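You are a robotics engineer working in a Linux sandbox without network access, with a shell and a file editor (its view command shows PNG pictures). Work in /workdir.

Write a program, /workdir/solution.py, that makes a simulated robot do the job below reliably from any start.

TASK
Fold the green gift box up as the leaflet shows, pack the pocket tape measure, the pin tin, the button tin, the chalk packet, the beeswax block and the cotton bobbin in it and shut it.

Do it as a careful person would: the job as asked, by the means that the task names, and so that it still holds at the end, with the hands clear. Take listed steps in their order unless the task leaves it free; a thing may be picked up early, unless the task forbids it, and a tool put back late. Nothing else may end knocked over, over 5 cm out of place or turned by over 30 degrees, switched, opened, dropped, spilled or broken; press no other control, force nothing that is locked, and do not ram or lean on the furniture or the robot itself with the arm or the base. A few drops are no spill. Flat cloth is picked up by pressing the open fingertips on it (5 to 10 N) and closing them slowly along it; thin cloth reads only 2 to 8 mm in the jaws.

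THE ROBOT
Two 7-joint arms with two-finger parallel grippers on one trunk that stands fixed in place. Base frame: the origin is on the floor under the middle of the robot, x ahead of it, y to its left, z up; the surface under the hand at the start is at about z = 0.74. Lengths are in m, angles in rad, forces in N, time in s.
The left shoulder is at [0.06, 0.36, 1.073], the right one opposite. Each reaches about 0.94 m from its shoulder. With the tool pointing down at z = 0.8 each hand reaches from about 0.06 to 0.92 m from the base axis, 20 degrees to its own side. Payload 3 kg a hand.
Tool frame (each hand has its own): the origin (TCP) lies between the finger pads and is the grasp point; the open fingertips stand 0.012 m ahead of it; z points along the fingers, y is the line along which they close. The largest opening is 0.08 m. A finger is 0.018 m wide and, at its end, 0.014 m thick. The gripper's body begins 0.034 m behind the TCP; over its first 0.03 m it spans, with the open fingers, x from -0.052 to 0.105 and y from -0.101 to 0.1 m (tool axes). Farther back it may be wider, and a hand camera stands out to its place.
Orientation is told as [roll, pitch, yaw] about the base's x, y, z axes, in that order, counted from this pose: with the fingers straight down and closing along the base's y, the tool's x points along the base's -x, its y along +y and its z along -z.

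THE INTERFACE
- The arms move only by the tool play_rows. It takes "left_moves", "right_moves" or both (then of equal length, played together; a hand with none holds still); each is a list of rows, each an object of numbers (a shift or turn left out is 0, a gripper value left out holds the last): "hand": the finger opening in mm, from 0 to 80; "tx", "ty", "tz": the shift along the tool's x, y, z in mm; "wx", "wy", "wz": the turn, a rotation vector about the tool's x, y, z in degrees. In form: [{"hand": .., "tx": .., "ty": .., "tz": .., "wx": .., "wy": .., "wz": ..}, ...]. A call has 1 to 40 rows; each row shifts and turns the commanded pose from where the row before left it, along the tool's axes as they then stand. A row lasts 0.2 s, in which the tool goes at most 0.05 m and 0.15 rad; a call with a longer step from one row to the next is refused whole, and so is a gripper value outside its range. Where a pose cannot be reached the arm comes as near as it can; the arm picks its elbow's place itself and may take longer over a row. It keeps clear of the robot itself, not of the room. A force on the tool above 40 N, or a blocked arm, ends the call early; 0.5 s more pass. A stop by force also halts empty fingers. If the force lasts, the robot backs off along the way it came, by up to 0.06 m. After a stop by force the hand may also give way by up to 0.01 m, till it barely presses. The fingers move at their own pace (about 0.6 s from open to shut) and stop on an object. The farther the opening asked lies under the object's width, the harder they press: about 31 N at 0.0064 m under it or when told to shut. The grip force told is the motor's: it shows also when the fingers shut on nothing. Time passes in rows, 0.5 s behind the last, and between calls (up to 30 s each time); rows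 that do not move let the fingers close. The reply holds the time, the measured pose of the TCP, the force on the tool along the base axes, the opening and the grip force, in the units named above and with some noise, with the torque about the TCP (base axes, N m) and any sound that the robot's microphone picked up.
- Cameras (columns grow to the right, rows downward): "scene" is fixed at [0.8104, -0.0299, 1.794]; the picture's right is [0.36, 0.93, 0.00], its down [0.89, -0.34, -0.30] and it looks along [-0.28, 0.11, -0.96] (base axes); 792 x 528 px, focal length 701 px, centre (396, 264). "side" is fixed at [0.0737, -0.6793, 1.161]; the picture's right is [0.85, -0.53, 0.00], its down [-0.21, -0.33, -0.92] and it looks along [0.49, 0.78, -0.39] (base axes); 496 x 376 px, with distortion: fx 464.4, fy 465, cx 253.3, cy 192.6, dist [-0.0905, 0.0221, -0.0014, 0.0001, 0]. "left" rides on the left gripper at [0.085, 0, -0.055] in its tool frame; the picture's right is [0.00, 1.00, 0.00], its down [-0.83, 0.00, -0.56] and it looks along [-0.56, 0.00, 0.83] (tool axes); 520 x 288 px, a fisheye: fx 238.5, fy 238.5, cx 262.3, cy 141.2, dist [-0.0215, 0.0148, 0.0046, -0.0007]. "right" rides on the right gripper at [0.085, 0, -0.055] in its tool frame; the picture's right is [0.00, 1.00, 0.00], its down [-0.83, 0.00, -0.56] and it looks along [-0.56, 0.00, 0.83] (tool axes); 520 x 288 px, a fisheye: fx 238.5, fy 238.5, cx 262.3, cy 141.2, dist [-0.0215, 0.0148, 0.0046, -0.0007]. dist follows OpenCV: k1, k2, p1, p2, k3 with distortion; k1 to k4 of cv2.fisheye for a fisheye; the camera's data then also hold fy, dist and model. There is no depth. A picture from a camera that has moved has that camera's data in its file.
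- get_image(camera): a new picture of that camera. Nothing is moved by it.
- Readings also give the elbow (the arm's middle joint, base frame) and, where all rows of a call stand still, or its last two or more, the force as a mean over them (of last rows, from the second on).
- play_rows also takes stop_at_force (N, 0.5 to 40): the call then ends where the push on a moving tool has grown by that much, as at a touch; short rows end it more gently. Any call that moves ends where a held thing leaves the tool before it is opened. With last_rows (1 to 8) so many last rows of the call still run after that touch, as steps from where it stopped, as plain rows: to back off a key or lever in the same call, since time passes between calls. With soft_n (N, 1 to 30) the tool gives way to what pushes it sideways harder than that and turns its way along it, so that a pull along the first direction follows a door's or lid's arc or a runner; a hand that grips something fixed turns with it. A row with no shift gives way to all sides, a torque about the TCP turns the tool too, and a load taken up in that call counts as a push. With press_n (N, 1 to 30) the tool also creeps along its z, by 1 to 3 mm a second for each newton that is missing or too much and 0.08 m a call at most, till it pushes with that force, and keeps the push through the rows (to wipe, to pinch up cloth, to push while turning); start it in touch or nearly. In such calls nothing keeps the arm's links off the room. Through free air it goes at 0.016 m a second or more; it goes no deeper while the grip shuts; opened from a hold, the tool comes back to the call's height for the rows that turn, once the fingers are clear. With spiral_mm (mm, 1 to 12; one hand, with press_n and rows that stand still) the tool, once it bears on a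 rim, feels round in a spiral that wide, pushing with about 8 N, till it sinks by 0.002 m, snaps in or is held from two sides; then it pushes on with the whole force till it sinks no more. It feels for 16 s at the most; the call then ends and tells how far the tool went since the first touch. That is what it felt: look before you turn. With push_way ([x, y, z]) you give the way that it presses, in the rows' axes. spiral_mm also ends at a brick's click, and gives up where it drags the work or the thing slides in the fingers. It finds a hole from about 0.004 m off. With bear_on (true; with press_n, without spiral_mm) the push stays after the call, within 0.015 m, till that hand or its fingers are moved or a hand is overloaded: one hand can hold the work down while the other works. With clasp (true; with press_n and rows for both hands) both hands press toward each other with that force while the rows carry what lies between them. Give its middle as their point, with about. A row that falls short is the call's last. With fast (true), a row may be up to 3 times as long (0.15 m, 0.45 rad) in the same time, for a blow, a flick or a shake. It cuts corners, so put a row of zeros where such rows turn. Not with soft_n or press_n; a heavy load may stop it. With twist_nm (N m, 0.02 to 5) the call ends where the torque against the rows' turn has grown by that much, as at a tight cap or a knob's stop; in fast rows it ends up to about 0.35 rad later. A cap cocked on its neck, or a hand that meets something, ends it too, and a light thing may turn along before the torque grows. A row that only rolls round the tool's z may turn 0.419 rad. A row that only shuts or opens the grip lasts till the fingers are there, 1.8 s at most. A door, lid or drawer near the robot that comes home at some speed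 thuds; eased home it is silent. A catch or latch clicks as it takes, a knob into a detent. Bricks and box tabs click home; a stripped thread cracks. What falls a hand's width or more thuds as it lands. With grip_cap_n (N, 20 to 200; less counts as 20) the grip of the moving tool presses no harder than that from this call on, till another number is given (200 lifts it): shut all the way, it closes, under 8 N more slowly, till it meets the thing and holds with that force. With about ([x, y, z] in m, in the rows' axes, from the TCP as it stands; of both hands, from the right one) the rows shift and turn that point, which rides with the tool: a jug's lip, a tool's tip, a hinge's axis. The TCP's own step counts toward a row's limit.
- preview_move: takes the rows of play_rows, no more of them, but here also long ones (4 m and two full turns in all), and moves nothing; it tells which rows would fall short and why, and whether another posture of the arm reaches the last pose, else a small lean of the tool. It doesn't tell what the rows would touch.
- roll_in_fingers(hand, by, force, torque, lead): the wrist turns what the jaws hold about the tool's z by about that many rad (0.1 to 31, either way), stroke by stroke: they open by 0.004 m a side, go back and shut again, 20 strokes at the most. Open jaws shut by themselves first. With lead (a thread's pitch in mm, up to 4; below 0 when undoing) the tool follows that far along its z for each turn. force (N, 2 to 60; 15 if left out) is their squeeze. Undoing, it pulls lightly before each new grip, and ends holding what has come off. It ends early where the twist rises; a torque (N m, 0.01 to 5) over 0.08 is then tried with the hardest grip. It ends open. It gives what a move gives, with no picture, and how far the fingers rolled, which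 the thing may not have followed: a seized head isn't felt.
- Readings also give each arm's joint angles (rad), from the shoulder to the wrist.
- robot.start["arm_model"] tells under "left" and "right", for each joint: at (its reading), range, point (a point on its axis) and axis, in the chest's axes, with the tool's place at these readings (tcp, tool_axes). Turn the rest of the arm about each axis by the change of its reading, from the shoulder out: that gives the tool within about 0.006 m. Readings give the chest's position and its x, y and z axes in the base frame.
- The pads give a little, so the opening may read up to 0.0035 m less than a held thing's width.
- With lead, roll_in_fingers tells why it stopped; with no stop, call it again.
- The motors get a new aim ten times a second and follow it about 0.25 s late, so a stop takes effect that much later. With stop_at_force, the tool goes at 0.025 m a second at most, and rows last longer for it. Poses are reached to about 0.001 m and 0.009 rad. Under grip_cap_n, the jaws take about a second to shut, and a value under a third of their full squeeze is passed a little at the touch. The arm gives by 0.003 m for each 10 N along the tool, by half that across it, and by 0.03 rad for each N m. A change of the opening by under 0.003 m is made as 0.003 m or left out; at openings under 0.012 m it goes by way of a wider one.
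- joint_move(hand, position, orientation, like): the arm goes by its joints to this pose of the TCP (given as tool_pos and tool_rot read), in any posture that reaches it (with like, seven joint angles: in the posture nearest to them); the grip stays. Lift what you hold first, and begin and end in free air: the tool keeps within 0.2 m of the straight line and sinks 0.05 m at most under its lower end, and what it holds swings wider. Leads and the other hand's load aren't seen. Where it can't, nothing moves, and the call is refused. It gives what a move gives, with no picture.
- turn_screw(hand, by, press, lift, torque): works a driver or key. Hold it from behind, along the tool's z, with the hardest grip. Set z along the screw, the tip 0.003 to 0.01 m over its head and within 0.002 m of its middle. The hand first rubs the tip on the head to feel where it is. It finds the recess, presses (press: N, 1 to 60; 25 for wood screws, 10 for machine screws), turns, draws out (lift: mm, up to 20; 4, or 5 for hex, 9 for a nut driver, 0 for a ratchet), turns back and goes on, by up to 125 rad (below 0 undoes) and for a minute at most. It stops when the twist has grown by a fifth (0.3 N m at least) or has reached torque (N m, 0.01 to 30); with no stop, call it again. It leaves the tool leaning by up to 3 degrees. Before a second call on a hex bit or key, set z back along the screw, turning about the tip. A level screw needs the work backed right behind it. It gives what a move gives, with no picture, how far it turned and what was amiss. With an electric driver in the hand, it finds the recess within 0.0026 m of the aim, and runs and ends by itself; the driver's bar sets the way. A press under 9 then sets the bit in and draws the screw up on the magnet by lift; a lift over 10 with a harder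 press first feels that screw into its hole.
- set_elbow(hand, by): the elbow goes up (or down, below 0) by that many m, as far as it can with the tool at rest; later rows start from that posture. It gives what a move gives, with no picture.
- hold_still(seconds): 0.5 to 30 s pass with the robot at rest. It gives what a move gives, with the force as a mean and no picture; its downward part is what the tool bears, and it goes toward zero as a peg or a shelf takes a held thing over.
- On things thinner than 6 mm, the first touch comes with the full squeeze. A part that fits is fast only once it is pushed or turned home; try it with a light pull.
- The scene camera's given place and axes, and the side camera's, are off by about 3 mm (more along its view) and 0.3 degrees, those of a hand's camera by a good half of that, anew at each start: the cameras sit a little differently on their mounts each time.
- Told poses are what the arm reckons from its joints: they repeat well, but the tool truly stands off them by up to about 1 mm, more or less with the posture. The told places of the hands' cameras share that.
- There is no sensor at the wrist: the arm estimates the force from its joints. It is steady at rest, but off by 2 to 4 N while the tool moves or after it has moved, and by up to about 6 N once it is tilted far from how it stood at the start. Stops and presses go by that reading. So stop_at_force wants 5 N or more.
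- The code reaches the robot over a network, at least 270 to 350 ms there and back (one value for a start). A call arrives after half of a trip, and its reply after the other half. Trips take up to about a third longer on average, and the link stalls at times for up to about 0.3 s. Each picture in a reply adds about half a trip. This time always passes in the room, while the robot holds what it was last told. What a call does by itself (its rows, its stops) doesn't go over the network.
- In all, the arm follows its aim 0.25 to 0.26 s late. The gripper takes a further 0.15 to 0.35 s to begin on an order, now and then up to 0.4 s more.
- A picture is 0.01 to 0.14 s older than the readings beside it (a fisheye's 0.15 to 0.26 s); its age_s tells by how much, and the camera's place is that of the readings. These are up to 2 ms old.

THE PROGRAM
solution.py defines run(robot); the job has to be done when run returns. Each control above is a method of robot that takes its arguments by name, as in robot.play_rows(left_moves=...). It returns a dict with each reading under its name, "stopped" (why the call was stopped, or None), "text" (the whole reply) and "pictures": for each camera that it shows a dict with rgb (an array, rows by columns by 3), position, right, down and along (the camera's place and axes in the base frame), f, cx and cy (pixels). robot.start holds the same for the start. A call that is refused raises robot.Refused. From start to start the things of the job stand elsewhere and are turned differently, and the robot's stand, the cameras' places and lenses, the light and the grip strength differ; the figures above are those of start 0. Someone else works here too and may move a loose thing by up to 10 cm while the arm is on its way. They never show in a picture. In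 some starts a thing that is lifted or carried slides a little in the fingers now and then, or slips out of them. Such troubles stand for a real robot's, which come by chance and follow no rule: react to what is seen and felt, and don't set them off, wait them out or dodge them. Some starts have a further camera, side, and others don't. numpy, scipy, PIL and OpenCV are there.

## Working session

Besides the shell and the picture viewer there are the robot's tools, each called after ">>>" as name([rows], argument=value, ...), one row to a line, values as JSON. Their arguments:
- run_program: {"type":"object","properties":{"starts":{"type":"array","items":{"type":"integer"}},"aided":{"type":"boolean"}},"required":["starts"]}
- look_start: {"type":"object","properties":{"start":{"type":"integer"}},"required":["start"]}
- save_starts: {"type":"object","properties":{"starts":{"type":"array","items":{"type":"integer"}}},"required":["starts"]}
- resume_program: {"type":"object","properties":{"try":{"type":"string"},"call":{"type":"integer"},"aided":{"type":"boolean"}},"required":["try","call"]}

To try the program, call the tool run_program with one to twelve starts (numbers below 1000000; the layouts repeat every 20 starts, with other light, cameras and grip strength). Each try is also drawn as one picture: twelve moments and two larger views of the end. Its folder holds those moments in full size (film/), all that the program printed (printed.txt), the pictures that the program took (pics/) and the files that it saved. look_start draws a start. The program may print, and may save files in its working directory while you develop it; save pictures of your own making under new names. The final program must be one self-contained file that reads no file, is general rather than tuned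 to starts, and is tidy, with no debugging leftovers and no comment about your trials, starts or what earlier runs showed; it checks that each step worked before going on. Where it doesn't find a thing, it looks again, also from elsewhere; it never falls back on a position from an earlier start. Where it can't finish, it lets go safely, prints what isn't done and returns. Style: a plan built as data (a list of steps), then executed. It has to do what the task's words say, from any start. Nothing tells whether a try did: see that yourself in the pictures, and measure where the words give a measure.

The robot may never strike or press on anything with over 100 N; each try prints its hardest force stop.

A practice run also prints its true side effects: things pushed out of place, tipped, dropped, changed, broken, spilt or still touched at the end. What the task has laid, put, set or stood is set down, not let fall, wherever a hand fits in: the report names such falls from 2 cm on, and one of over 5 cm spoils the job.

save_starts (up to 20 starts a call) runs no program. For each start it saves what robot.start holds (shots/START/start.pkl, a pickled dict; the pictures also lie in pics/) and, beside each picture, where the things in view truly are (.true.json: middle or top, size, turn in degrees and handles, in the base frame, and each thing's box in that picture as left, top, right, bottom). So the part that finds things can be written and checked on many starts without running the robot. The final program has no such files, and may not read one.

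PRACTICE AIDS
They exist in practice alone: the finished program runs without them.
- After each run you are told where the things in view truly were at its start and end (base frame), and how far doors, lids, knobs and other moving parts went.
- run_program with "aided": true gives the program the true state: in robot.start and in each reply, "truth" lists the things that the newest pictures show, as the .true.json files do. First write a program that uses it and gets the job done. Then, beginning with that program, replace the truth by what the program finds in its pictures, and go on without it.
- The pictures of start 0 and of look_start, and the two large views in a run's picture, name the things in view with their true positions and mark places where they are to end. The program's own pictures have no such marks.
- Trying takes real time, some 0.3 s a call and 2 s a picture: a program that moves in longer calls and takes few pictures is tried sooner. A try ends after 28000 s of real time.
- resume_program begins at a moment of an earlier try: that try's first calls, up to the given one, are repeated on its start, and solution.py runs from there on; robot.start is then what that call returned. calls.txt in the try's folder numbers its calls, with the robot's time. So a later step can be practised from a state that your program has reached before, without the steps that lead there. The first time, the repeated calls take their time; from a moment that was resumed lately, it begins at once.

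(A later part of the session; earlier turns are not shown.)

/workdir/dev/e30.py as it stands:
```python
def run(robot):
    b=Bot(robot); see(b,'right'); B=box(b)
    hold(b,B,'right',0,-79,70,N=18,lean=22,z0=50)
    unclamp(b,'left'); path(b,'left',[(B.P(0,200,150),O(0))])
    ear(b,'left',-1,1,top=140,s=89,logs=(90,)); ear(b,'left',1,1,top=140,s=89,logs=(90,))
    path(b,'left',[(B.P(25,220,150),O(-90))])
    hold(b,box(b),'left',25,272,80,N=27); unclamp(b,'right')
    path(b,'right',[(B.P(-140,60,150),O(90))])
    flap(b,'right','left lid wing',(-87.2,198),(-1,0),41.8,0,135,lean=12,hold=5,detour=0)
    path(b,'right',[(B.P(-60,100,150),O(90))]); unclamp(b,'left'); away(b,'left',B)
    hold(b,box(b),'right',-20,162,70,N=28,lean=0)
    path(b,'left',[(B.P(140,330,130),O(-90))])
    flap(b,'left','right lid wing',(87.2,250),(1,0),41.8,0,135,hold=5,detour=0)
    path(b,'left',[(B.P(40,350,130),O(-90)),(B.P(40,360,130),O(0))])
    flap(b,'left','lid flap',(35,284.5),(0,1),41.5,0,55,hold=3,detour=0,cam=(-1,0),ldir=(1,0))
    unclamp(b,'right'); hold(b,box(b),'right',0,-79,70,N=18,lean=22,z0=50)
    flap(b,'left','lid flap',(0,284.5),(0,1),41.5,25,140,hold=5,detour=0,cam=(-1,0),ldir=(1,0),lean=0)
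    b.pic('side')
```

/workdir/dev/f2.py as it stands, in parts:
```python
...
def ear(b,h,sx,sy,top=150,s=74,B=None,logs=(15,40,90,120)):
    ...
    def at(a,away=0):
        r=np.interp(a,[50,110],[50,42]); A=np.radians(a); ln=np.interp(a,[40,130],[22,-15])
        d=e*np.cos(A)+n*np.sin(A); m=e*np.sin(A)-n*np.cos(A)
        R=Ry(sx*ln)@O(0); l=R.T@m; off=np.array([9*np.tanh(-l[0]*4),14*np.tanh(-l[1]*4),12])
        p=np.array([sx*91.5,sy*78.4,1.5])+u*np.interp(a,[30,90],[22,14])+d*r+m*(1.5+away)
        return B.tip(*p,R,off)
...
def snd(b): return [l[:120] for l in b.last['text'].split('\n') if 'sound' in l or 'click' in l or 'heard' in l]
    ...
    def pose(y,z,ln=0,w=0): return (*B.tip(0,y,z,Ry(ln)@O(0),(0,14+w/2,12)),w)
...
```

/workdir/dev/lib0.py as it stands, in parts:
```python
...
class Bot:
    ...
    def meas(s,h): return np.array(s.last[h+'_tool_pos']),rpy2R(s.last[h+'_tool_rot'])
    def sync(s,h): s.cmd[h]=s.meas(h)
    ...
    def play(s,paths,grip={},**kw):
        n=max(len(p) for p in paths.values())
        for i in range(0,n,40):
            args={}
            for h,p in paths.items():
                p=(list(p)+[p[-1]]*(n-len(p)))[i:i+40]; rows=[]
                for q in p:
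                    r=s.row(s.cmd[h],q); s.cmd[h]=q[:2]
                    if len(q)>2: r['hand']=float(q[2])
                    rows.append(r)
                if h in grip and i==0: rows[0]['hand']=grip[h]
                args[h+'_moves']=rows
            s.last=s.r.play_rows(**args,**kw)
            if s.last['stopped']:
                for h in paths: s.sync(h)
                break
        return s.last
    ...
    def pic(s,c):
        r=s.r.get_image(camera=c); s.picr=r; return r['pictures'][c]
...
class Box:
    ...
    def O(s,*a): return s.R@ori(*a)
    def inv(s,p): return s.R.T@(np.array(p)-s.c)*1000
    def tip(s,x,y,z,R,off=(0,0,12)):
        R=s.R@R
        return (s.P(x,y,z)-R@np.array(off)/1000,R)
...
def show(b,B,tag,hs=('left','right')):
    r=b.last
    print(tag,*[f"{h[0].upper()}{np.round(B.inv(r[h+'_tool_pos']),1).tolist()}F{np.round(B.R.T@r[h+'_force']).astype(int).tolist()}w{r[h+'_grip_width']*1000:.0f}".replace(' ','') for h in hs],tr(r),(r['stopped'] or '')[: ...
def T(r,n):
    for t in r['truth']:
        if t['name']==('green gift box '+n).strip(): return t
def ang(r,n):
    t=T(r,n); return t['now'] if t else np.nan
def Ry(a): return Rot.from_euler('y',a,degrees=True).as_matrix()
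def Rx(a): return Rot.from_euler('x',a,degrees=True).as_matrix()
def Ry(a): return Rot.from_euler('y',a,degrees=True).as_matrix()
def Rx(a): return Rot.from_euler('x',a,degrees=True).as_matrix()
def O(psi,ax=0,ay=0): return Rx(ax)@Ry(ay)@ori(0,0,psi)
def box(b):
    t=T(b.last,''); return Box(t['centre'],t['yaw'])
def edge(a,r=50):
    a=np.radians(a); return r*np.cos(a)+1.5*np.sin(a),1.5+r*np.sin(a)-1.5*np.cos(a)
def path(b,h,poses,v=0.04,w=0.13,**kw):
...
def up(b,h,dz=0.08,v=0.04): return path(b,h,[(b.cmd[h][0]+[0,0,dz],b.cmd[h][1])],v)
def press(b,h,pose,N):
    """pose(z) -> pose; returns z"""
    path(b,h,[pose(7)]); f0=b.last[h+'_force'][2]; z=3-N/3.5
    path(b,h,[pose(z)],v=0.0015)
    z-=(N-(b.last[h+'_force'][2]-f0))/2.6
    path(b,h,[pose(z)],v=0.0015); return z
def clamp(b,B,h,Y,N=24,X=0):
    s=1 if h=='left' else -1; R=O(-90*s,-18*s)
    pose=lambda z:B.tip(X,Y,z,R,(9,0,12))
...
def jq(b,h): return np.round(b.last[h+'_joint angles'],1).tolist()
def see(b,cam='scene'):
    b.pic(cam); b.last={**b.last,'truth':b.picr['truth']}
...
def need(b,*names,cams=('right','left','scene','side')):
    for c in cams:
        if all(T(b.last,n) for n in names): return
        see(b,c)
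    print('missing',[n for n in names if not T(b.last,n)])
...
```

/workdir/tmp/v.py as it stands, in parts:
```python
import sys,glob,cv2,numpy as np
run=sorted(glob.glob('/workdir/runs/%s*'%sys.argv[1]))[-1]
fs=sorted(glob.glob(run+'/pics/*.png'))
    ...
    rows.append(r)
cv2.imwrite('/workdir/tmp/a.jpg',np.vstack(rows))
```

>>> resume_program(try="044_start11", call=102, aided=true)

```text
start 11: the program ran to its end; ended at 305 s after 29 calls; force stops 1, the hardest at 40 N; side effects: gift box lid is still touched; picture: runs/045_start11/film.png
truly, at the start (base frame, m): green gift box middle [0.501, 0.095, 0.741], turned 2.0 degrees; pocket tape measure middle [0.587, -0.342, 0.749], turned -22.0 degrees; green gift box inside top [0.501, 0.097, 0.743], turned 2.0 degrees; pin tin middle [0.53, -0.19, 0.748], turned 149.0 degrees; button tin middle [0.464, -0.265, 0.749], turned -102.0 degrees; chalk packet middle [0.452, -0.161, 0.748], turned 87.0 degrees; beeswax block middle [0.666, -0.098, 0.749], turned 93.0 degrees; cotton bobbin middle [0.708, -0.276, 0.749], turned 39.0 degrees; green gift box right back ear middle [0.614, 0.205, 0.741], turned to 0.0 degrees (shut 90.0, open 0.0); green gift box right side middle [0.618, 0.099, 0.741], turned to 0.0 degrees (shut 90.0, open 0.0); green gift box back wall middle [0.497, 0.202, 0.741], turned to -0.0 degrees (shut 90.0, open 0.0); green gift box right lid wing middle [0.6, 0.31, 0.741], turned to 0.0 degrees (shut 90.0, open 0.0); green gift box right front ear middle [0.621, -0.008, 0.741], turned to -0.0 degrees (shut 90.0, open 0.0); green gift box lid middle [0.494, 0.304, 0.741], turned to 0.0 degrees (shut 90.0, open 0.0); green gift box front wall middle [0.504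, -0.011, 0.741], turned to -0.0 degrees (shut 90.0, open 0.0); green gift box wall top middle [0.505, -0.04, 0.741], turned to -0.0 degrees (shut 90.0, open 0.0)
truly, at the end (base frame, m): green gift box middle [0.508, 0.096, 0.742], turned 2.0 degrees; pocket tape measure middle [0.587, -0.342, 0.749], turned -22.0 degrees; green gift box inside top [0.508, 0.098, 0.743], turned 2.0 degrees; pin tin middle [0.53, -0.19, 0.748], turned 149.0 degrees; button tin middle [0.464, -0.265, 0.749], turned -102.0 degrees; chalk packet middle [0.452, -0.161, 0.748], turned 87.0 degrees; beeswax block middle [0.666, -0.098, 0.749], turned 93.0 degrees; cotton bobbin middle [0.708, -0.276, 0.749], turned 39.0 degrees; green gift box left lid wing middle [0.393, 0.303, 0.742], turned to 0.2 degrees (shut 90.0, open 0.0); green gift box lid flap middle [0.495, 0.401, 0.741], turned to 0.1 degrees (shut 90.0, open 0.0); green gift box lid middle [0.499, 0.304, 0.741], turned to -0.0 degrees (shut 90.0, open 0.0); green gift box right lid wing middle [0.605, 0.312, 0.742], turned to 0.2 degrees (shut 90.0, open 0.0); green gift box left back ear middle [0.442, 0.175, 0.766], turned to 84.3 degrees (shut 90.0, open 0.0); green gift box back wall middle [0.504, 0.203, 0.742], turned to -0.0 degrees (shut 90.0, open 0.0); green gift box right back ear middle [0.568, 0.183, 0.766], turned to 78.1 degrees (shut 90.0, open 0.0); green gift box left side middle [0.417, 0.092, 0.767], turned to 91.5 degrees (shut 90.0, open 0.0)
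truly, parts that move: green gift box right back ear turns from 90 (shut) to 0 (open) degrees: 0 at the start, -1 to 134.9 on the way, 78.1 at the end; green gift box right side turns from 90 (shut) to 0 (open) degrees: 0 at the start, 0 to 91.5 on the way, 91.5 at the end; green gift box back wall turns from 90 (shut) to 0 (open) degrees: -0 at the start, -0.9 to -0 on the way, -0 at the end; green gift box right lid wing turns from 90 (shut) to 0 (open) degrees: 0 at the start, 0 to 0.2 on the way, 0.2 at the end; green gift box right front ear turns from 90 (shut) to 0 (open) degrees: -0 at the start, -0 to 90.8 on the way, 89.6 at the end; green gift box lid turns from 90 (shut) to 0 (open) degrees: 0 at the start, 0 to 0.7 on the way, -0 at the end; green gift box front wall turns from 90 (shut) to 0 (open) degrees: -0 at the start, -0 to 90.5 on the way, 89.5 at the end; green gift box wall top turns from 90 (shut) to 0 (open) degrees: -0 at the start, -0 to 85.4 on the way, 85.4 at the end
left back ear [90 WT=85 LBE=111 IW=94 FW=90 RFE=90 LFE=90 LS=91 F[-0.0, 1.0, -1.0]] [140 WT=85 LBE=145 IW=94 FW=90 LS=91 RFE=90 LFE=90 F[-0.0, 2.0, 1.0]] REST box[506, 96, 742]y3t0 WT=85 IW=94 FW=90 LBE=84 RFE=90 LFE=90 RS=89
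right back ear [90 WT=85 RBE=104 IW=94 FW=90 RFE=90 LFE=90 RS=92 F[-0.0, 0.0, 0.0]] [140 WT=85 RBE=135 IW=94 FW=90 RFE=90 LFE=90 RS=92 F[-7.0, 2.0, 14.0]] REST box[507, 96, 742]y3t0 WT=85 IW=94 FW=90 RBE=78 RFE=90 LFE=90 RS=92
!! ['stopped in row 3 (left hand): the force on the tool passed its limit at 40 N (the readings are from after the stop); the commanded pose is now the measured one']
left lid wing [ a0 z9 F-1,-2 b0,1,2] [16 a0 z20 F2,-2 b0,1,2]
```

```bash
cd /workdir; tail -30 runs/045_start11/calls.txt | tr '\n' ';'; ls runs/045_start11/film; cat > tmp/f.py <<'EOF'
import sys,glob,cv2,numpy as np
run=sorted(glob.glob('/workdir/runs/%s*'%sys.argv[1]))[-1]
fs=sorted(glob.glob(run+'/film/*.png')); ims=[]
for k in sys.argv[2:]:
    im=cv2.imread(fs[int(k)]); im=cv2.resize(im,(760,int(im.shape[0]*760/im.shape[1]))); cv2.putText(im,fs[int(k)].split('/')[-1][:-4],(5,20),0,0.6,(0,0,255),2); ims.append(im)
if len(ims)%2: ims.append(ims[0]*0)
cv2.imwrite('/workdir/tmp/a.jpg',np.vstack([np.hstack(ims[i:i+2]) for i in range(0,len(ims),2)]))
EOF
python3 tmp/f.py 045 10 11
```

```text
102 230.9 s get_image;103 231.4 s get_image;104 235.1 s play_rows;105 236.3 s play_rows;106 238.5 s play_rows;107 239.9 s play_rows;108 241.5 s play_rows;109 242.7 s play_rows;110 245.9 s play_rows;111 250.6 s play_rows;112 254.0 s play_rows;113 256.4 s play_rows;114 261.2 s hold_still;115 263.6 s play_rows;116 265.8 s play_rows;117 269.2 s play_rows;118 272.2 s play_rows;119 277.0 s hold_still;120 279.5 s play_rows;121 283.1 s play_rows;122 285.4 s play_rows;123 287.1 s play_rows;124 289.1 s play_rows;125 290.3 s play_rows;126 291.9 s play_rows;127 293.1 s play_rows;128 294.9 s play_rows;129 298.1 s play_rows;130 301.5 s play_rows;131 304.5 s play_rows;00_213s.png
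01_224s.png
02_224s.png
03_236s.png
04_251s.png
05_251s.png
06_266s.png
07_266s.png
08_283s.png
09_298s.png
10_298s.png
11_305s.png
```

View /workdir/tmp/a.jpg

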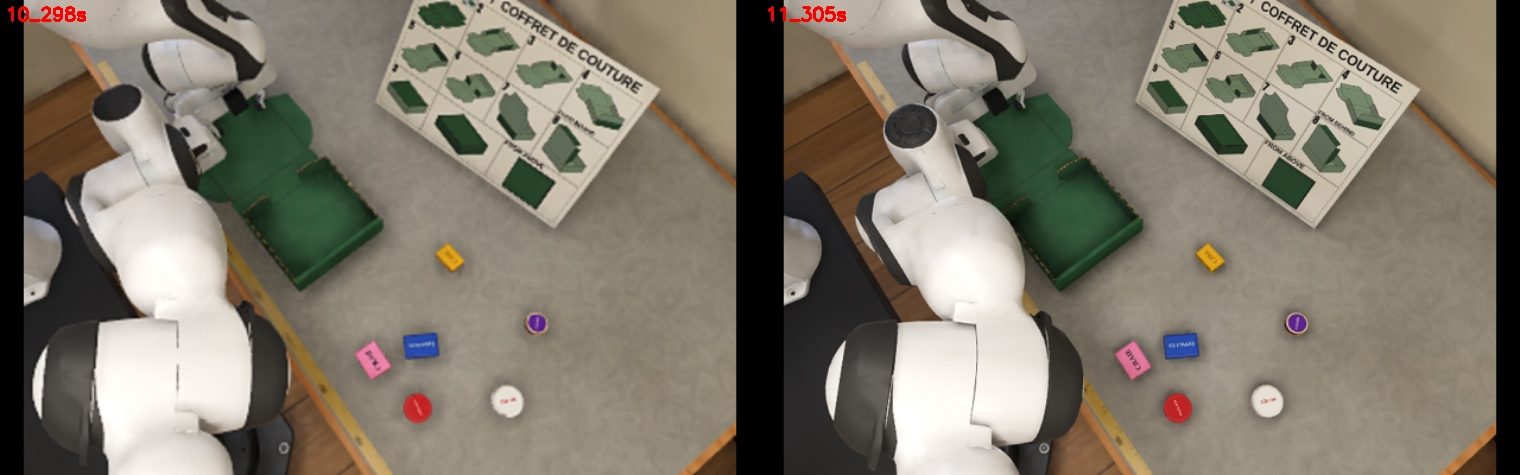

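```bash
cd /workdir; cat > dev/e31.py <<'EOF'
def run(robot):
    b=Bot(robot); see(b,'left'); B=box(b); show(b,B,'s'); print(jq(b,'left'),jq(b,'right'))
    p,R=b.cmd['right']
    for z in (60,40,25,15):
        path(b,'right',[B.tip(-148,198,z,O(90))],v=0.01); print(z,np.round(b.last['left_force']),np.round(b.last['right_force']))
        if b.last['stopped']: break
    b.pic('side'); b.pic('scene'); b.pic('left'); b.pic('right')
EOF
cat dev/lib0.py dev/f2.py dev/e31.py > solution.py
```

```text
(no output)
```

>>> resume_program(try="045_start11", call=128, aided=true)

```text
start 11: the program ran to its end; ended at 305 s after 9 calls; force stops 1, the hardest at 40 N; side effects: gift box lid is still touched; picture: runs/046_start11/film.png
truly, at the start (base frame, m): green gift box middle [0.501, 0.095, 0.741], turned 2.0 degrees; pocket tape measure middle [0.587, -0.342, 0.749], turned -22.0 degrees; green gift box inside top [0.501, 0.097, 0.743], turned 2.0 degrees; pin tin middle [0.53, -0.19, 0.748], turned 149.0 degrees; button tin middle [0.464, -0.265, 0.749], turned -102.0 degrees; chalk packet middle [0.452, -0.161, 0.748], turned 87.0 degrees; beeswax block middle [0.666, -0.098, 0.749], turned 93.0 degrees; cotton bobbin middle [0.708, -0.276, 0.749], turned 39.0 degrees; green gift box right back ear middle [0.614, 0.205, 0.741], turned to 0.0 degrees (shut 90.0, open 0.0); green gift box right side middle [0.618, 0.099, 0.741], turned to 0.0 degrees (shut 90.0, open 0.0); green gift box back wall middle [0.497, 0.202, 0.741], turned to -0.0 degrees (shut 90.0, open 0.0); green gift box right lid wing middle [0.6, 0.31, 0.741], turned to 0.0 degrees (shut 90.0, open 0.0); green gift box right front ear middle [0.621, -0.008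, 0.741], turned to -0.0 degrees (shut 90.0, open 0.0); green gift box lid middle [0.494, 0.304, 0.741], turned to 0.0 degrees (shut 90.0, open 0.0); green gift box front wall middle [0.504, -0.011, 0.741], turned to -0.0 degrees (shut 90.0, open 0.0); green gift box wall top middle [0.505, -0.04, 0.741], turned to -0.0 degrees (shut 90.0, open 0.0)
truly, at the end (base frame, m): green gift box middle [0.508, 0.096, 0.742], turned 2.0 degrees; pocket tape measure middle [0.587, -0.342, 0.749], turned -22.0 degrees; green gift box inside top [0.508, 0.098, 0.743], turned 2.0 degrees; pin tin middle [0.53, -0.19, 0.748], turned 149.0 degrees; button tin middle [0.464, -0.265, 0.749], turned -102.0 degrees; chalk packet middle [0.452, -0.161, 0.748], turned 87.0 degrees; beeswax block middle [0.666, -0.098, 0.749], turned 93.0 degrees; cotton bobbin middle [0.708, -0.276, 0.749], turned 39.0 degrees; green gift box lid flap middle [0.495, 0.401, 0.741], turned to 0.1 degrees (shut 90.0, open 0.0); green gift box left lid wing middle [0.393, 0.303, 0.742], turned to 0.2 degrees (shut 90.0, open 0.0); green gift box lid middle [0.499, 0.304, 0.741], turned to -0.0 degrees (shut 90.0, open 0.0); green gift box right lid wing middle [0.605, 0.312, 0.742], turned to 0.2 degrees (shut 90.0, open 0.0); green gift box left back ear middle [0.442, 0.175, 0.766], turned to 84.3 degrees (shut 90.0, open 0.0); green gift box back wall middle [0.504, 0.203, 0.742], turned to -0.0 degrees (shut 90.0, open 0.0); green gift box right back ear middle [0.568, 0.183, 0.766], turned to 78.1 degrees (shut 90.0, open 0.0); green gift box left side middle [0.417, 0.092, 0.767], turned to 91.5 degrees (shut 90.0, open 0.0)
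truly, parts that move: green gift box right back ear turns from 90 (shut) to 0 (open) degrees: 0 at the start, -1 to 134.9 on the way, 78.1 at the end; green gift box right side turns from 90 (shut) to 0 (open) degrees: 0 at the start, 0 to 91.5 on the way, 91.5 at the end; green gift box back wall turns from 90 (shut) to 0 (open) degrees: -0 at the start, -0.1 to -0 on the way, -0 at the end; green gift box right lid wing turns from 90 (shut) to 0 (open) degrees: 0 at the start, 0 to 0.2 on the way, 0.2 at the end; green gift box right front ear turns from 90 (shut) to 0 (open) degrees: -0 at the start, -0 to 90.3 on the way, 89.6 at the end; green gift box lid turns from 90 (shut) to 0 (open) degrees: 0 at the start, 0 to 0.1 on the way, -0 at the end; green gift box front wall turns from 90 (shut) to 0 (open) degrees: -0 at the start, -0 to 90.3 on the way, 89.5 at the end; green gift box wall top turns from 90 (shut) to 0 (open) degrees: -0 at the start, -0 to 85.4 on the way, 85.4 at the end
s L[18.9,267.6,16.9]F[-9,-1,25]w80 R[-142.7,56.8,157.4]F[1,0,0]w70 box[508, 96, 742]y2t0 LS=92 LBE=84 RBE=78 
[0.5, 0.5, -0.5, 2.4, 1.2, 0.6, -2.5] [0.4, 0.5, 0.7, 2.0, -0.4, 0.8, -0.2]
60 [-10.   0.  25.] [-1.  1. -0.]
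40 [-10.   0.  26.] [ 1. -0.  1.]
25 [-10.   0.  26.] [ 1. -1. -1.]
15 [-10.   0.  26.] [ 0.  1. -1.]
```

```bash
cd /workdir; grep -l bear_on dev/*.py; grep -h bear_on dev/*.py | head -5 | cut -c1-220; python3 - <<'EOF'
s=open('dev/lib0.py').read()
s=s.replace("                for h in paths: s.sync(h)","                for h in ('left','right'): s.sync(h)")
open('dev/lib0.py','w').write(s)
s=open('dev/f2.py').read()
s=s.replace("[40,130],[22,-15]","[40,130],[22,-4]")
s+='''
def press(b,h,pose,N):
    path(b,h,[pose(4.5)]); R=b.cmd[h][1]; t=b.last['time']
    b.last=b.r.play_rows(**{h+'_moves':[{'tz':0.0}]*8},press_n=N,bear_on=True,push_way=(R.T@[0,0,-1.]).tolist()); b.sync(h)
    print('press',h,np.round(b.last[h+'_force']).tolist(),np.round((b.cmd[h][0]-pose(0)[0])*1000,1).tolist(),round(b.last['time']-t,1),b.last['stopped'] or '')
def unclamp(b,h):
    b.sync(h); p=b.cmd[h][0]; up(b,h,0.012,0.004); print('unclamp',np.round((b.meas(h)[0]-p)*1000,1).tolist(),np.round(b.last[h+'_force']).tolist()); b.sync(h); up(b,h,0.08)
'''
open('dev/f2.py','w').write(s)
EOF
cat dev/lib0.py dev/f2.py dev/e30.py > solution.py
```

```text
dev/e3.py
dev/e4.py
    b.play({'right':[b.cmd['right']]*8},press_n=25,bear_on=True); show(b,B,'pressed')
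    b.play({'right':[b.cmd['right']]*8},press_n=22,bear_on=True); show(b,B,'pressed')
```

>>> resume_program(try="044_start11", call=102, aided=true)

```text
start 11: the program ran to its end; ended at 425 s after 75 calls; force stops 0; side effects: gift box roll is still touched; picture: runs/047_start11/film.png
truly, at the start (base frame, m): green gift box middle [0.501, 0.095, 0.741], turned 2.0 degrees; pocket tape measure middle [0.587, -0.342, 0.749], turned -22.0 degrees; green gift box inside top [0.501, 0.097, 0.743], turned 2.0 degrees; pin tin middle [0.53, -0.19, 0.748], turned 149.0 degrees; button tin middle [0.464, -0.265, 0.749], turned -102.0 degrees; chalk packet middle [0.452, -0.161, 0.748], turned 87.0 degrees; beeswax block middle [0.666, -0.098, 0.749], turned 93.0 degrees; cotton bobbin middle [0.708, -0.276, 0.749], turned 39.0 degrees; green gift box right back ear middle [0.614, 0.205, 0.741], turned to 0.0 degrees (shut 90.0, open 0.0); green gift box right side middle [0.618, 0.099, 0.741], turned to 0.0 degrees (shut 90.0, open 0.0); green gift box back wall middle [0.497, 0.202, 0.741], turned to -0.0 degrees (shut 90.0, open 0.0); green gift box right lid wing middle [0.6, 0.31, 0.741], turned to 0.0 degrees (shut 90.0, open 0.0); green gift box right front ear middle [0.621, -0.008, 0.741], turned to -0.0 degrees (shut 90.0, open 0.0); green gift box lid middle [0.494, 0.304, 0.741], turned to 0.0 degrees (shut 90.0, open 0.0); green gift box front wall middle [0.504, -0.011, 0.741], turned to -0.0 degrees (shut 90.0, open 0.0); green gift box wall top middle [0.505, -0.04, 0.741], turned to -0.0 degrees (shut 90.0, open 0.0)
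truly, at the end (base frame, m): green gift box middle [0.513, 0.099, 0.742], turned 2.0 degrees; pocket tape measure middle [0.587, -0.342, 0.749], turned -22.0 degrees; green gift box inside top [0.513, 0.1, 0.743], turned 2.0 degrees; pin tin middle [0.53, -0.19, 0.748], turned 149.0 degrees; button tin middle [0.464, -0.265, 0.749], turned -102.0 degrees; chalk packet middle [0.452, -0.161, 0.748], turned 87.0 degrees; beeswax block middle [0.666, -0.098, 0.749], turned 93.0 degrees; cotton bobbin middle [0.708, -0.276, 0.749], turned 39.0 degrees; green gift box wall top middle [0.517, 0.02, 0.792], turned to 85.4 degrees (shut 90.0, open 0.0); green gift box inner wall middle [0.516, 0.024, 0.767], turned to 93.7 degrees (shut 90.0, open 0.0); green gift box front wall middle [0.517, 0.017, 0.767], turned to 89.5 degrees (shut 90.0, open 0.0); green gift box left front ear middle [0.454, 0.018, 0.767], turned to 89.6 degrees (shut 90.0, open 0.0); green gift box right front ear middle [0.579, 0.023, 0.767], turned to 89.6 degrees (shut 90.0, open 0.0); green gift box lid flap middle [0.501, 0.387, 0.762], turned to 80.0 degrees (shut 90.0, open 0.0); green gift box left side middle [0.422, 0.095, 0.767], turned to 89.3 degrees (shut 90.0, open 0.0); green gift box right side middle [0.605, 0.103, 0.767], turned to 89.2 degrees (shut 90.0, open 0.0)
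truly, parts that move: green gift box right back ear turns from 90 (shut) to 0 (open) degrees: 0 at the start, -1 to 142.2 on the way, 82.4 at the end; green gift box right side turns from 90 (shut) to 0 (open) degrees: 0 at the start, 0 to 89.3 on the way, 89.2 at the end; green gift box back wall turns from 90 (shut) to 0 (open) degrees: -0 at the start, -0.2 to -0 on the way, -0 at the end; green gift box right lid wing turns from 90 (shut) to 0 (open) degrees: 0 at the start, 0 to 124.6 on the way, 72.4 at the end; green gift box right front ear turns from 90 (shut) to 0 (open) degrees: -0 at the start, -0 to 90.2 on the way, 89.6 at the end; green gift box lid turns from 90 (shut) to 0 (open) degrees: 0 at the start, 0 to 0.2 on the way, 0 at the end; green gift box front wall turns from 90 (shut) to 0 (open) degrees: -0 at the start, -0 to 90.4 on the way, 89.5 at the end; green gift box wall top turns from 90 (shut) to 0 (open) degrees: -0 at the start, -0 to 85.4 on the way, 85.4 at the end
press right [-4.0, -2.0, 19.0] [0.4, 0.0, 3.2] 2.4 
unclamp [-2.5, -0.6, 2.7] [-0.0, 0.0, -1.0]
left back ear [90 WT=85 LBE=110 IW=94 FW=90 RFE=90 LFE=90 LS=89 F[0.0, 1.0, -0.0]] [140 WT=85 LBE=146 IW=94 FW=90 LS=89 RFE=90 LFE=90 F[0.0, 0.0, 1.0]] REST box[507, 96, 741]y3t0 WT=85 IW=94 FW=90 LBE=84 RFE=90 LFE=90 RS=89
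right back ear [90 WT=85 RBE=105 IW=94 FW=90 RFE=90 LFE=90 RS=89 F[-1.0, 1.0, -1.0]] [140 WT=85 RBE=141 IW=94 FW=90 RS=89 RFE=90 LFE=90 F[-1.0, 0.0, 0.0]] REST box[509, 97, 742]y2t0 WT=85 IW=94 FW=89 RBE=82 RFE=90 LFE=90 RS=89
press left [-8.0, -2.0, 28.0] [-1.6, 0.9, 2.8] 2.4 
unclamp [-2.2, -1.1, 3.5] [1.0, -0.0, -2.0]
left lid wing [ a1 z1 F5,-0 b-2,1,2] [16 a12 z11 F6,-2 b-4,1,2] [35 a30 z23 F5,-2 b-5,1,2] [60 a48 z33 F4,0 b-5,1,2] [90 a84 z40 F2,4 b-5,1,2] [120 a108 z37 F2,6 b-5,1,2] [135 a126 z32 F1,6 b-5,1,2] =125 LBE=84 RBE=82 LS=89 REST box[514, 97, 742]y2t0 LW=73 LBE=84 RBE=82 LS=89
unclamp [-1.9, -0.3, 2.3] [-0.0, -0.0, -0.0]
press right [-6.0, -7.0, 28.0] [1.8, 2.1, 3.1] 2.4 
right lid wing [ a2 z1 F7,0 b0,1,2] [16 a16 z11 F7,-4 b1,1,3] [35 a35 z25 F4,-2 b1,1,3] [60 a52 z34 F1,-2 b1,1,3] [90 a84 z39 F2,3 b1,1,3] [120 a108 z36 F1,4 b1,1,3] [135 a124 z31 F-0,6 b1,1,3] W=125 LW=73 LBE=84 RBE=82 LS=89 REST box[514, 100, 742]y3t0 LW=73 LBE=84 RW=72 RBE=82 LS=89
lid flap [ a1 z1 F12,-0 b0,1,2] [16 a16 z12 F14,-3 b-1,1,2] [35 a37 z26 F9,-1 b-1,1,2] [55 a52 z33 F6,-0 b-1,1,2] =52 LW=73 LBE=84 RBE=82 RW=72 LS=89 REST box[514, 99, 742]y2t0 LW=73 FL=27 LBE=84 RBE=82 RW=72 LS=89
unclamp [-0.6, -0.4, 0.3] [3.0, 2.0, 6.0]
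press right [-4.0, -1.0, 18.0] [-0.8, -0.9, 2.9] 2.3 
lid flap [35 a30 z18 F2,0 b0,1,2] [60 a55 z30 F4,2 b0,1,2] [90 a87 z37 F4,2 b0,1,2] [120 a117 z33 F1,4 b0,1,2] [140 a137 z26 F1,3 b0,1,2] =85 FL=137 IW=94 FW=90 LFE=90 RFE=90 RW=72 REST box[513, 99, 742]y2t0 WT=85 IW=94 FW=90 LFE=90 RFE=90 FL=80 LS=89 RS=89
```

```bash
cd /workdir; tail -2 runs/047_start11/calls.txt | tr '\n' ';'; cat >> dev/f2.py <<'EOF'
def unclamp(b,h):
    b.sync(h); up(b,h,0.02,0.006); b.sync(h); up(b,h,0.07)
def A4(b): return ' '.join(f"{k}{ang(b.last,n):.0f}" for k,n in (('B','back wall'),('L','lid'),('f','lid flap'),('w','right lid wing'),('w','left lid wing'),('e','right back ear'),('e','left back ear'),('s','right side'),('s','left side')) if T(b.last,n))
def log4(b,B,t):
    c=T(b.last,''); print(t,A4(b),*[np.round(B.R.T@b.last[h+'_force']).astype(int).tolist() for h in('left','right')],np.round(B.inv(c['centre'])).tolist() if c else '',*snd(b))
def backwall(b,B,h='left',L=204.3,pre=3.5):
    def pose(y,z,ln=0): return (*B.tip(0,y,z,Ry(ln)@O(0),(0,-14,12)),0)
    path(b,h,[pose(305,70),pose(305,6)]); need(b,'','back wall','lid','lid flap',cams=('scene','left','side'))
    path(b,h,[pose(290,1),pose(286-pre,1)],v=0.003); log4(b,B,0)
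    def at(a):
        x,z=edge(a,L); return pose(81.7+x-np.interp(a,[0,8,40,60],[pre,pre+2,pre+2,2]),z+np.interp(a,[30,80],[1,-18]))
    cur=0
    for t in (5,20,45,70,92):
        path(b,h,[at(a) for a in np.linspace(cur,t,int((t-cur)/(0.7 if t<7 else 2.5))+2)[1:]]); cur=t; log4(b,B,t)
    b.last=b.r.hold_still(seconds=5)
    path(b,h,[at(a) for a in np.arange(90,30,-5)]); p=b.cmd[h]
    path(b,h,[(p[0]+B.R@[0,0.04,0],p[1])],v=0.01); log4(b,B,'rest'); up(b,h,0.12)
EOF
cat > dev/e32.py <<'EOF'
def run(robot):
    b=Bot(robot); see(b,'scene'); B=box(b)
    backwall(b,B); b.pic('side'); b.pic('scene')
EOF
cat dev/lib0.py dev/f2.py dev/e32.py > solution.py
```

```text
176 424.4 s play_rows;177 424.7 s get_image;
```

>>> resume_program(try="047_start11", call=176, aided=true)

```text
start 11: the program ran to its end; ended at 457 s after 17 calls; force stops 0; side effects: gift box roll is still touched; picture: runs/048_start11/film.png
truly, at the start (base frame, m): green gift box middle [0.501, 0.095, 0.741], turned 2.0 degrees; pocket tape measure middle [0.587, -0.342, 0.749], turned -22.0 degrees; green gift box inside top [0.501, 0.097, 0.743], turned 2.0 degrees; pin tin middle [0.53, -0.19, 0.748], turned 149.0 degrees; button tin middle [0.464, -0.265, 0.749], turned -102.0 degrees; chalk packet middle [0.452, -0.161, 0.748], turned 87.0 degrees; beeswax block middle [0.666, -0.098, 0.749], turned 93.0 degrees; cotton bobbin middle [0.708, -0.276, 0.749], turned 39.0 degrees; green gift box right back ear middle [0.614, 0.205, 0.741], turned to 0.0 degrees (shut 90.0, open 0.0); green gift box right side middle [0.618, 0.099, 0.741], turned to 0.0 degrees (shut 90.0, open 0.0); green gift box back wall middle [0.497, 0.202, 0.741], turned to -0.0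 degrees (shut 90.0, open 0.0); green gift box right lid wing middle [0.6, 0.31, 0.741], turned to 0.0 degrees (shut 90.0, open 0.0); green gift box right front ear middle [0.621, -0.008, 0.741], turned to -0.0 degrees (shut 90.0, open 0.0); green gift box lid middle [0.494, 0.304, 0.741], turned to 0.0 degrees (shut 90.0, open 0.0); green gift box front wall middle [0.504, -0.011, 0.741], turned to -0.0 degrees (shut 90.0, open 0.0); green gift box wall top middle [0.505, -0.04, 0.741], turned to -0.0 degrees (shut 90.0, open 0.0)
truly, at the end (base frame, m): green gift box middle [0.514, 0.098, 0.741], turned 3.0 degrees; pocket tape measure middle [0.587, -0.342, 0.749], turned -22.0 degrees; green gift box inside top [0.514, 0.1, 0.743], turned 3.0 degrees; pin tin middle [0.53, -0.19, 0.748], turned 149.0 degrees; button tin middle [0.464, -0.265, 0.749], turned -102.0 degrees; chalk packet middle [0.452, -0.161, 0.748], turned 87.0 degrees; beeswax block middle [0.666, -0.098, 0.749], turned 93.0 degrees; cotton bobbin middle [0.708, -0.276, 0.749], turned 39.0 degrees; green gift box wall top middle [0.517, 0.02, 0.792], turned to 85.5 degrees (shut 90.0, open 0.0); green gift box inner wall middle [0.517, 0.024, 0.767], turned to 93.7 degrees (shut 90.0, open 0.0); green gift box front wall middle [0.517, 0.017, 0.767], turned to 90.1 degrees (shut 90.0, open 0.0); green gift box left side middle [0.422, 0.094, 0.767], turned to 89.3 degrees (shut 90.0, open 0.0); green gift box right side middle [0.605, 0.102, 0.767], turned to 89.1 degrees (shut 90.0, open 0.0); green gift box lid flap middle [0.502, 0.36, 0.837], turned to 78.7 degrees (shut 90.0, open 0.0); green gift box left back ear middle [0.446, 0.176, 0.767], turned to 84.3 degrees (shut 90.0, open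 0.0); green gift box right back ear middle [0.574, 0.183, 0.767], turned to 82.5 degrees (shut 90.0, open 0.0)
truly, parts that move: green gift box right back ear turns from 90 (shut) to 0 (open) degrees: 0 at the start, -1 to 142.2 on the way, 82.5 at the end; green gift box right side turns from 90 (shut) to 0 (open) degrees: 0 at the start, 0 to 89.3 on the way, 89.1 at the end; green gift box back wall turns from 90 (shut) to 0 (open) degrees: -0 at the start, -0.2 to -0 on the way, -0 at the end; green gift box right lid wing turns from 90 (shut) to 0 (open) degrees: 0 at the start, 0 to 124.6 on the way, 72.4 at the end; green gift box right front ear turns from 90 (shut) to 0 (open) degrees: -0 at the start, -0 to 90.2 on the way, 89.6 at the end; green gift box lid turns from 90 (shut) to 0 (open) degrees: 0 at the start, 0 to 56.9 on the way, 19.3 at the end; green gift box front wall turns from 90 (shut) to 0 (open) degrees: -0 at the start, -0 to 90.5 on the way, 90.1 at the end; green gift box wall top turns from 90 (shut) to 0 (open) degrees: -0 at the start, -0 to 85.5 on the way, 85.5 at the end
missing ['back wall']
0 L1 f108 w72 s89 [2, 3, -1] [-2, 0, 19] [0.0, 0.0, 2.0]
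5 L5 f103 w72 s89 [0, 8, 0] [-3, -2, 20] [-0.0, -1.0, 1.0]
20 L12 f86 s89 s89 [0, 5, 1] [-3, -2, 17] [-0.0, -1.0, 1.0]
45 L24 f81 s89 s89 [1, 1, 0] [-2, -1, 17] [-0.0, -1.0, 2.0]
70 L46 f81 s89 s89 [0, 0, 1] [-2, -1, 17] [-0.0, -1.0, 2.0]
92 L57 f82 s89 s89 [0, 1, 2] [-2, -1, 16] [1.0, -1.0, 1.0]
rest L19 f79 s89 s89 [0, 0, -1] [-2, -2, 19] [1.0, -1.0, 1.0]
```

```bash
cd /workdir; cat >> dev/f2.py <<'EOF'
def A4(b):
    o=' '.join(f"{k}{ang(b.last,n):.0f}" for k,n in (('L','lid'),('f','lid flap'),('w','right lid wing'),('w','left lid wing'),('e','right back ear'),('e','left back ear'),('s','right side'),('s','left side')) if T(b.last,n))
    t=T(b.last,'lid')
    if t: p=box(b).inv(t['pivot']); o=f"B{np.degrees(np.arctan2(p[2]-1.5,p[1]-81.7)):.0f} "+o
    return o
def lp(B,y,z,yaw=0,ln=0,x=0):
    R=Rx(-ln)@O(yaw); l=R.T@[0,-1,0]
    return (*B.tip(x,y,z,R,(9*np.tanh(l[0]*3),14*np.tanh(l[1]*3),12)),0)
def backwall(b,B,h='left'):
    path(b,h,[lp(B,305,70),lp(B,305,6)]); need(b,'','lid','lid flap',cams=('scene','left','side'))
    path(b,h,[lp(B,290,1),lp(B,282.5,1)],v=0.003); log4(b,B,0)
    path(b,h,[lp(B,281,8),lp(B,279.5,20)],v=0.0025); log4(b,B,0)
    for q in ((275,42),(262,77),(240,108),(207,134),(170,148),(130,154),(112,157,-45,10),(100,155,-90,25),(78,122,-90,25),(58,92,-90,25)):
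        path(b,h,[lp(B,*q)],v=0.008); log4(b,B,q)
    b.last=b.r.hold_still(seconds=5); b.pic('side')
    for q in ((70,130,-90,25),(100,160,-90,25),(160,160,-90,25),(230,140,-90,25)):
        path(b,h,[lp(B,*q)],v=0.012); log4(b,B,q)
EOF
cat dev/lib0.py dev/f2.py dev/e32.py > solution.py
```

```text
(no output)
```

>>> resume_program(try="047_start11", call=176, aided=true)

```text
start 11: the program ran to its end; ended at 465 s after 22 calls; force stops 0; side effects: gift box roll is still touched; picture: runs/049_start11/film.png
truly, at the start (base frame, m): green gift box middle [0.501, 0.095, 0.741], turned 2.0 degrees; pocket tape measure middle [0.587, -0.342, 0.749], turned -22.0 degrees; green gift box inside top [0.501, 0.097, 0.743], turned 2.0 degrees; pin tin middle [0.53, -0.19, 0.748], turned 149.0 degrees; button tin middle [0.464, -0.265, 0.749], turned -102.0 degrees; chalk packet middle [0.452, -0.161, 0.748], turned 87.0 degrees; beeswax block middle [0.666, -0.098, 0.749], turned 93.0 degrees; cotton bobbin middle [0.708, -0.276, 0.749], turned 39.0 degrees; green gift box right back ear middle [0.614, 0.205, 0.741], turned to 0.0 degrees (shut 90.0, open 0.0); green gift box right side middle [0.618, 0.099, 0.741], turned to 0.0 degrees (shut 90.0, open 0.0); green gift box back wall middle [0.497, 0.202, 0.741], turned to -0.0 degrees (shut 90.0, open 0.0); green gift box right lid wing middle [0.6, 0.31, 0.741], turned to 0.0 degrees (shut 90.0, open 0.0); green gift box right front ear middle [0.621, -0.008, 0.741], turned to -0.0 degrees (shut 90.0, open 0.0); green gift box lid middle [0.494, 0.304, 0.741], turned to 0.0 degrees (shut 90.0, open 0.0); green gift box front wall middle [0.504, -0.011, 0.741], turned to -0.0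 degrees (shut 90.0, open 0.0); green gift box wall top middle [0.505, -0.04, 0.741], turned to -0.0 degrees (shut 90.0, open 0.0)
truly, at the end (base frame, m): green gift box middle [0.513, 0.096, 0.742], turned 3.0 degrees; pocket tape measure middle [0.587, -0.342, 0.749], turned -22.0 degrees; green gift box inside top [0.513, 0.097, 0.743], turned 3.0 degrees; pin tin middle [0.53, -0.19, 0.748], turned 149.0 degrees; button tin middle [0.464, -0.265, 0.749], turned -102.0 degrees; chalk packet middle [0.452, -0.161, 0.748], turned 87.0 degrees; beeswax block middle [0.666, -0.098, 0.749], turned 93.0 degrees; cotton bobbin middle [0.708, -0.276, 0.749], turned 39.0 degrees; green gift box wall top middle [0.517, 0.018, 0.792], turned to 86.3 degrees (shut 90.0, open 0.0); green gift box inner wall middle [0.517, 0.022, 0.767], turned to 92.8 degrees (shut 90.0, open 0.0); green gift box front wall middle [0.517, 0.014, 0.767], turned to 90.4 degrees (shut 90.0, open 0.0); green gift box right front ear middle [0.58, 0.02, 0.767], turned to 89.9 degrees (shut 90.0, open 0.0); green gift box lid flap middle [0.506, 0.261, 0.896], turned to 78.6 degrees (shut 90.0, open 0.0); green gift box lid middle [0.506, 0.253, 0.814], turned to 70.3 degrees (shut 90.0, open 0.0); green gift box left side middle [0.422, 0.091, 0.767], turned to 89.3 degrees (shut 90.0, open 0.0); green gift box right side middle [0.605, 0.1, 0.767], turned to 89.2 degrees (shut 90.0, open 0.0)
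truly, parts that move: green gift box right back ear turns from 90 (shut) to 0 (open) degrees: 0 at the start, 0 to 82.4 on the way, 82.4 at the end; green gift box right side turns from 90 (shut) to 0 (open) degrees: 0 at the start, 0 to 89.2 on the way, 89.2 at the end; green gift box back wall turns from 90 (shut) to 0 (open) degrees: -0 at the start, -0 to -0 on the way, -0 at the end; green gift box right lid wing turns from 90 (shut) to 0 (open) degrees: 0 at the start, 0 to 72.4 on the way, 58.1 at the end; green gift box right front ear turns from 90 (shut) to 0 (open) degrees: -0 at the start, -0 to 90 on the way, 89.9 at the end; green gift box lid turns from 90 (shut) to 0 (open) degrees: 0 at the start, 0 to 126.3 on the way, 70.3 at the end; green gift box front wall turns from 90 (shut) to 0 (open) degrees: -0 at the start, -0 to 90.5 on the way, 90.4 at the end; green gift box wall top turns from 90 (shut) to 0 (open) degrees: -0 at the start, -0 to 86.3 on the way, 86.3 at the end
0 B-1 L0 f108 w72 s89 [1, 4, 0] [-1, -1, 19] [0.0, 0.0, 2.0]
0 B2 L5 f102 w72 s89 [1, 9, 1] [0, -1, 18] [-0.0, -1.0, 1.0]
(275, 42) B5 L9 f95 s89 s89 [0, 7, 1] [-1, 0, 18] [1.0, -3.0, 1.0]
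(262, 77) B10 L16 f87 s89 s89 [1, 8, 3] [-2, -1, 18] [1.0, -3.0, 1.0]
(240, 108) B6 L36 f82 s89 s89 [0, 4, 3] [-2, -1, 18] [1.0, -4.0, 1.0]
(207, 134) B4 L55 f82 s89 s89 [2, 2, 2] [-2, -1, 19] [1.0, -3.0, 1.0]
(170, 148) B2 L72 f80 s89 s89 [3, 1, 2] [-2, 0, 18] [1.0, -3.0, 1.0]
(130, 154) B1 L89 f80 s89 s89 [1, 1, 3] [-2, 0, 18] [-0.0, -3.0, 1.0]
(112, 157, -45, 10) B4 L92 f78 w72 s89 [-1, 2, 0] [-2, -1, 19] [-0.0, -3.0, 1.0]
(100, 155, -90, 25) B3 L98 f78 w72 s89 [-1, 0, 1] [0, 1, 18] [-0.0, -3.0, 1.0]
(78, 122, -90, 25) B6 L108 f78 w72 w73 [0, 1, 1] [-2, -1, 18] [-0.0, -3.0, 1.0]
(58, 92, -90, 25) B3 L126 f78 e82 e84 [-2, 2, 4] [-2, 0, 18] [-0.0, -3.0, 1.0]
(70, 130, -90, 25) B4 L111 f78 w58 w58 [1, 1, 0] [-1, -1, 18] [-0.0, -3.0, 1.0]
(100, 160, -90, 25) B3 L94 f78 s89 s89 [0, -1, 0] [-1, -1, 18] [-0.0, -3.0, 1.0]
(160, 160, -90, 25) B-1 L70 f79 s89 s89 [0, -1, -1] [-1, -1, 18] [-0.0, -3.0, 2.0]
(230, 140, -90, 25) B-1 L70 f79 s89 s89 [0, 0, -1] [-2, -1, 18] [-0.0, -3.0, 2.0]
```

```bash
cd /workdir; cat >> dev/f2.py <<'EOF'
def fk(t1,t2,d,o=1.5):
    a,c=np.radians([t1,t1+t2]); return 81.7+50*np.cos(a)+d*np.cos(c)+o*np.sin(c),1.5+50*np.sin(a)+d*np.sin(c)-o*np.cos(c)
def backwall(b,B,h='left'):
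    path(b,h,[lp(B,305,70),lp(B,305,6)]); need(b,'','lid','lid flap',cams=('scene','left','side'))
    path(b,h,[lp(B,290,1),lp(B,282.5,1)],v=0.003); log4(b,B,0)
    def at(a):
        r=np.interp(a,[0,6,30,85],[200.8,199,197.5,193]); return lp(B,81.7+r*np.cos(np.radians(a)),1+r*np.sin(np.radians(a)))
    cur=0
    for t in (5,15,30,50,70,90):
        path(b,h,[at(a) for a in np.linspace(cur,t,int((t-cur)/(0.7 if t<7 else 2.5))+2)[1:]]); cur=t; log4(b,B,t)
    b.last=b.r.hold_still(seconds=5)
    path(b,h,[at(a) for a in np.arange(85,55,-5)]+[lp(B,260,140)]); log4(b,B,'rest')
EOF
cat > dev/e32.py <<'EOF'
def run(robot):
    b=Bot(robot); see(b,'scene'); B=box(b); h='left'
    backwall(b,B); B=box(b); t=T(b.last,'lid'); p=B.inv(t['pivot']); t1=np.degrees(np.arctan2(p[2]-1.5,p[1]-81.7)); t2=t['now']
    y,z=fk(t1,t2,153)
    path(b,h,[lp(B,y+45,z+10,-90,25),lp(B,y+20,z-22,-90,25)]); log4(b,B,'by')
    for q in ((t1+12,t2+8,138),(60,32,135),(75,38,135),(85,43,135),(90,48,135),(91,55,135),(91,62,135),(91,69,135)):
        path(b,h,[lp(B,*fk(*q),-90,25)],v=0.006); log4(b,B,np.round(q))
    b.pic('side'); b.pic('scene')
EOF
cat dev/lib0.py dev/f2.py dev/e32.py > solution.py
```

```text
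(no output)
```

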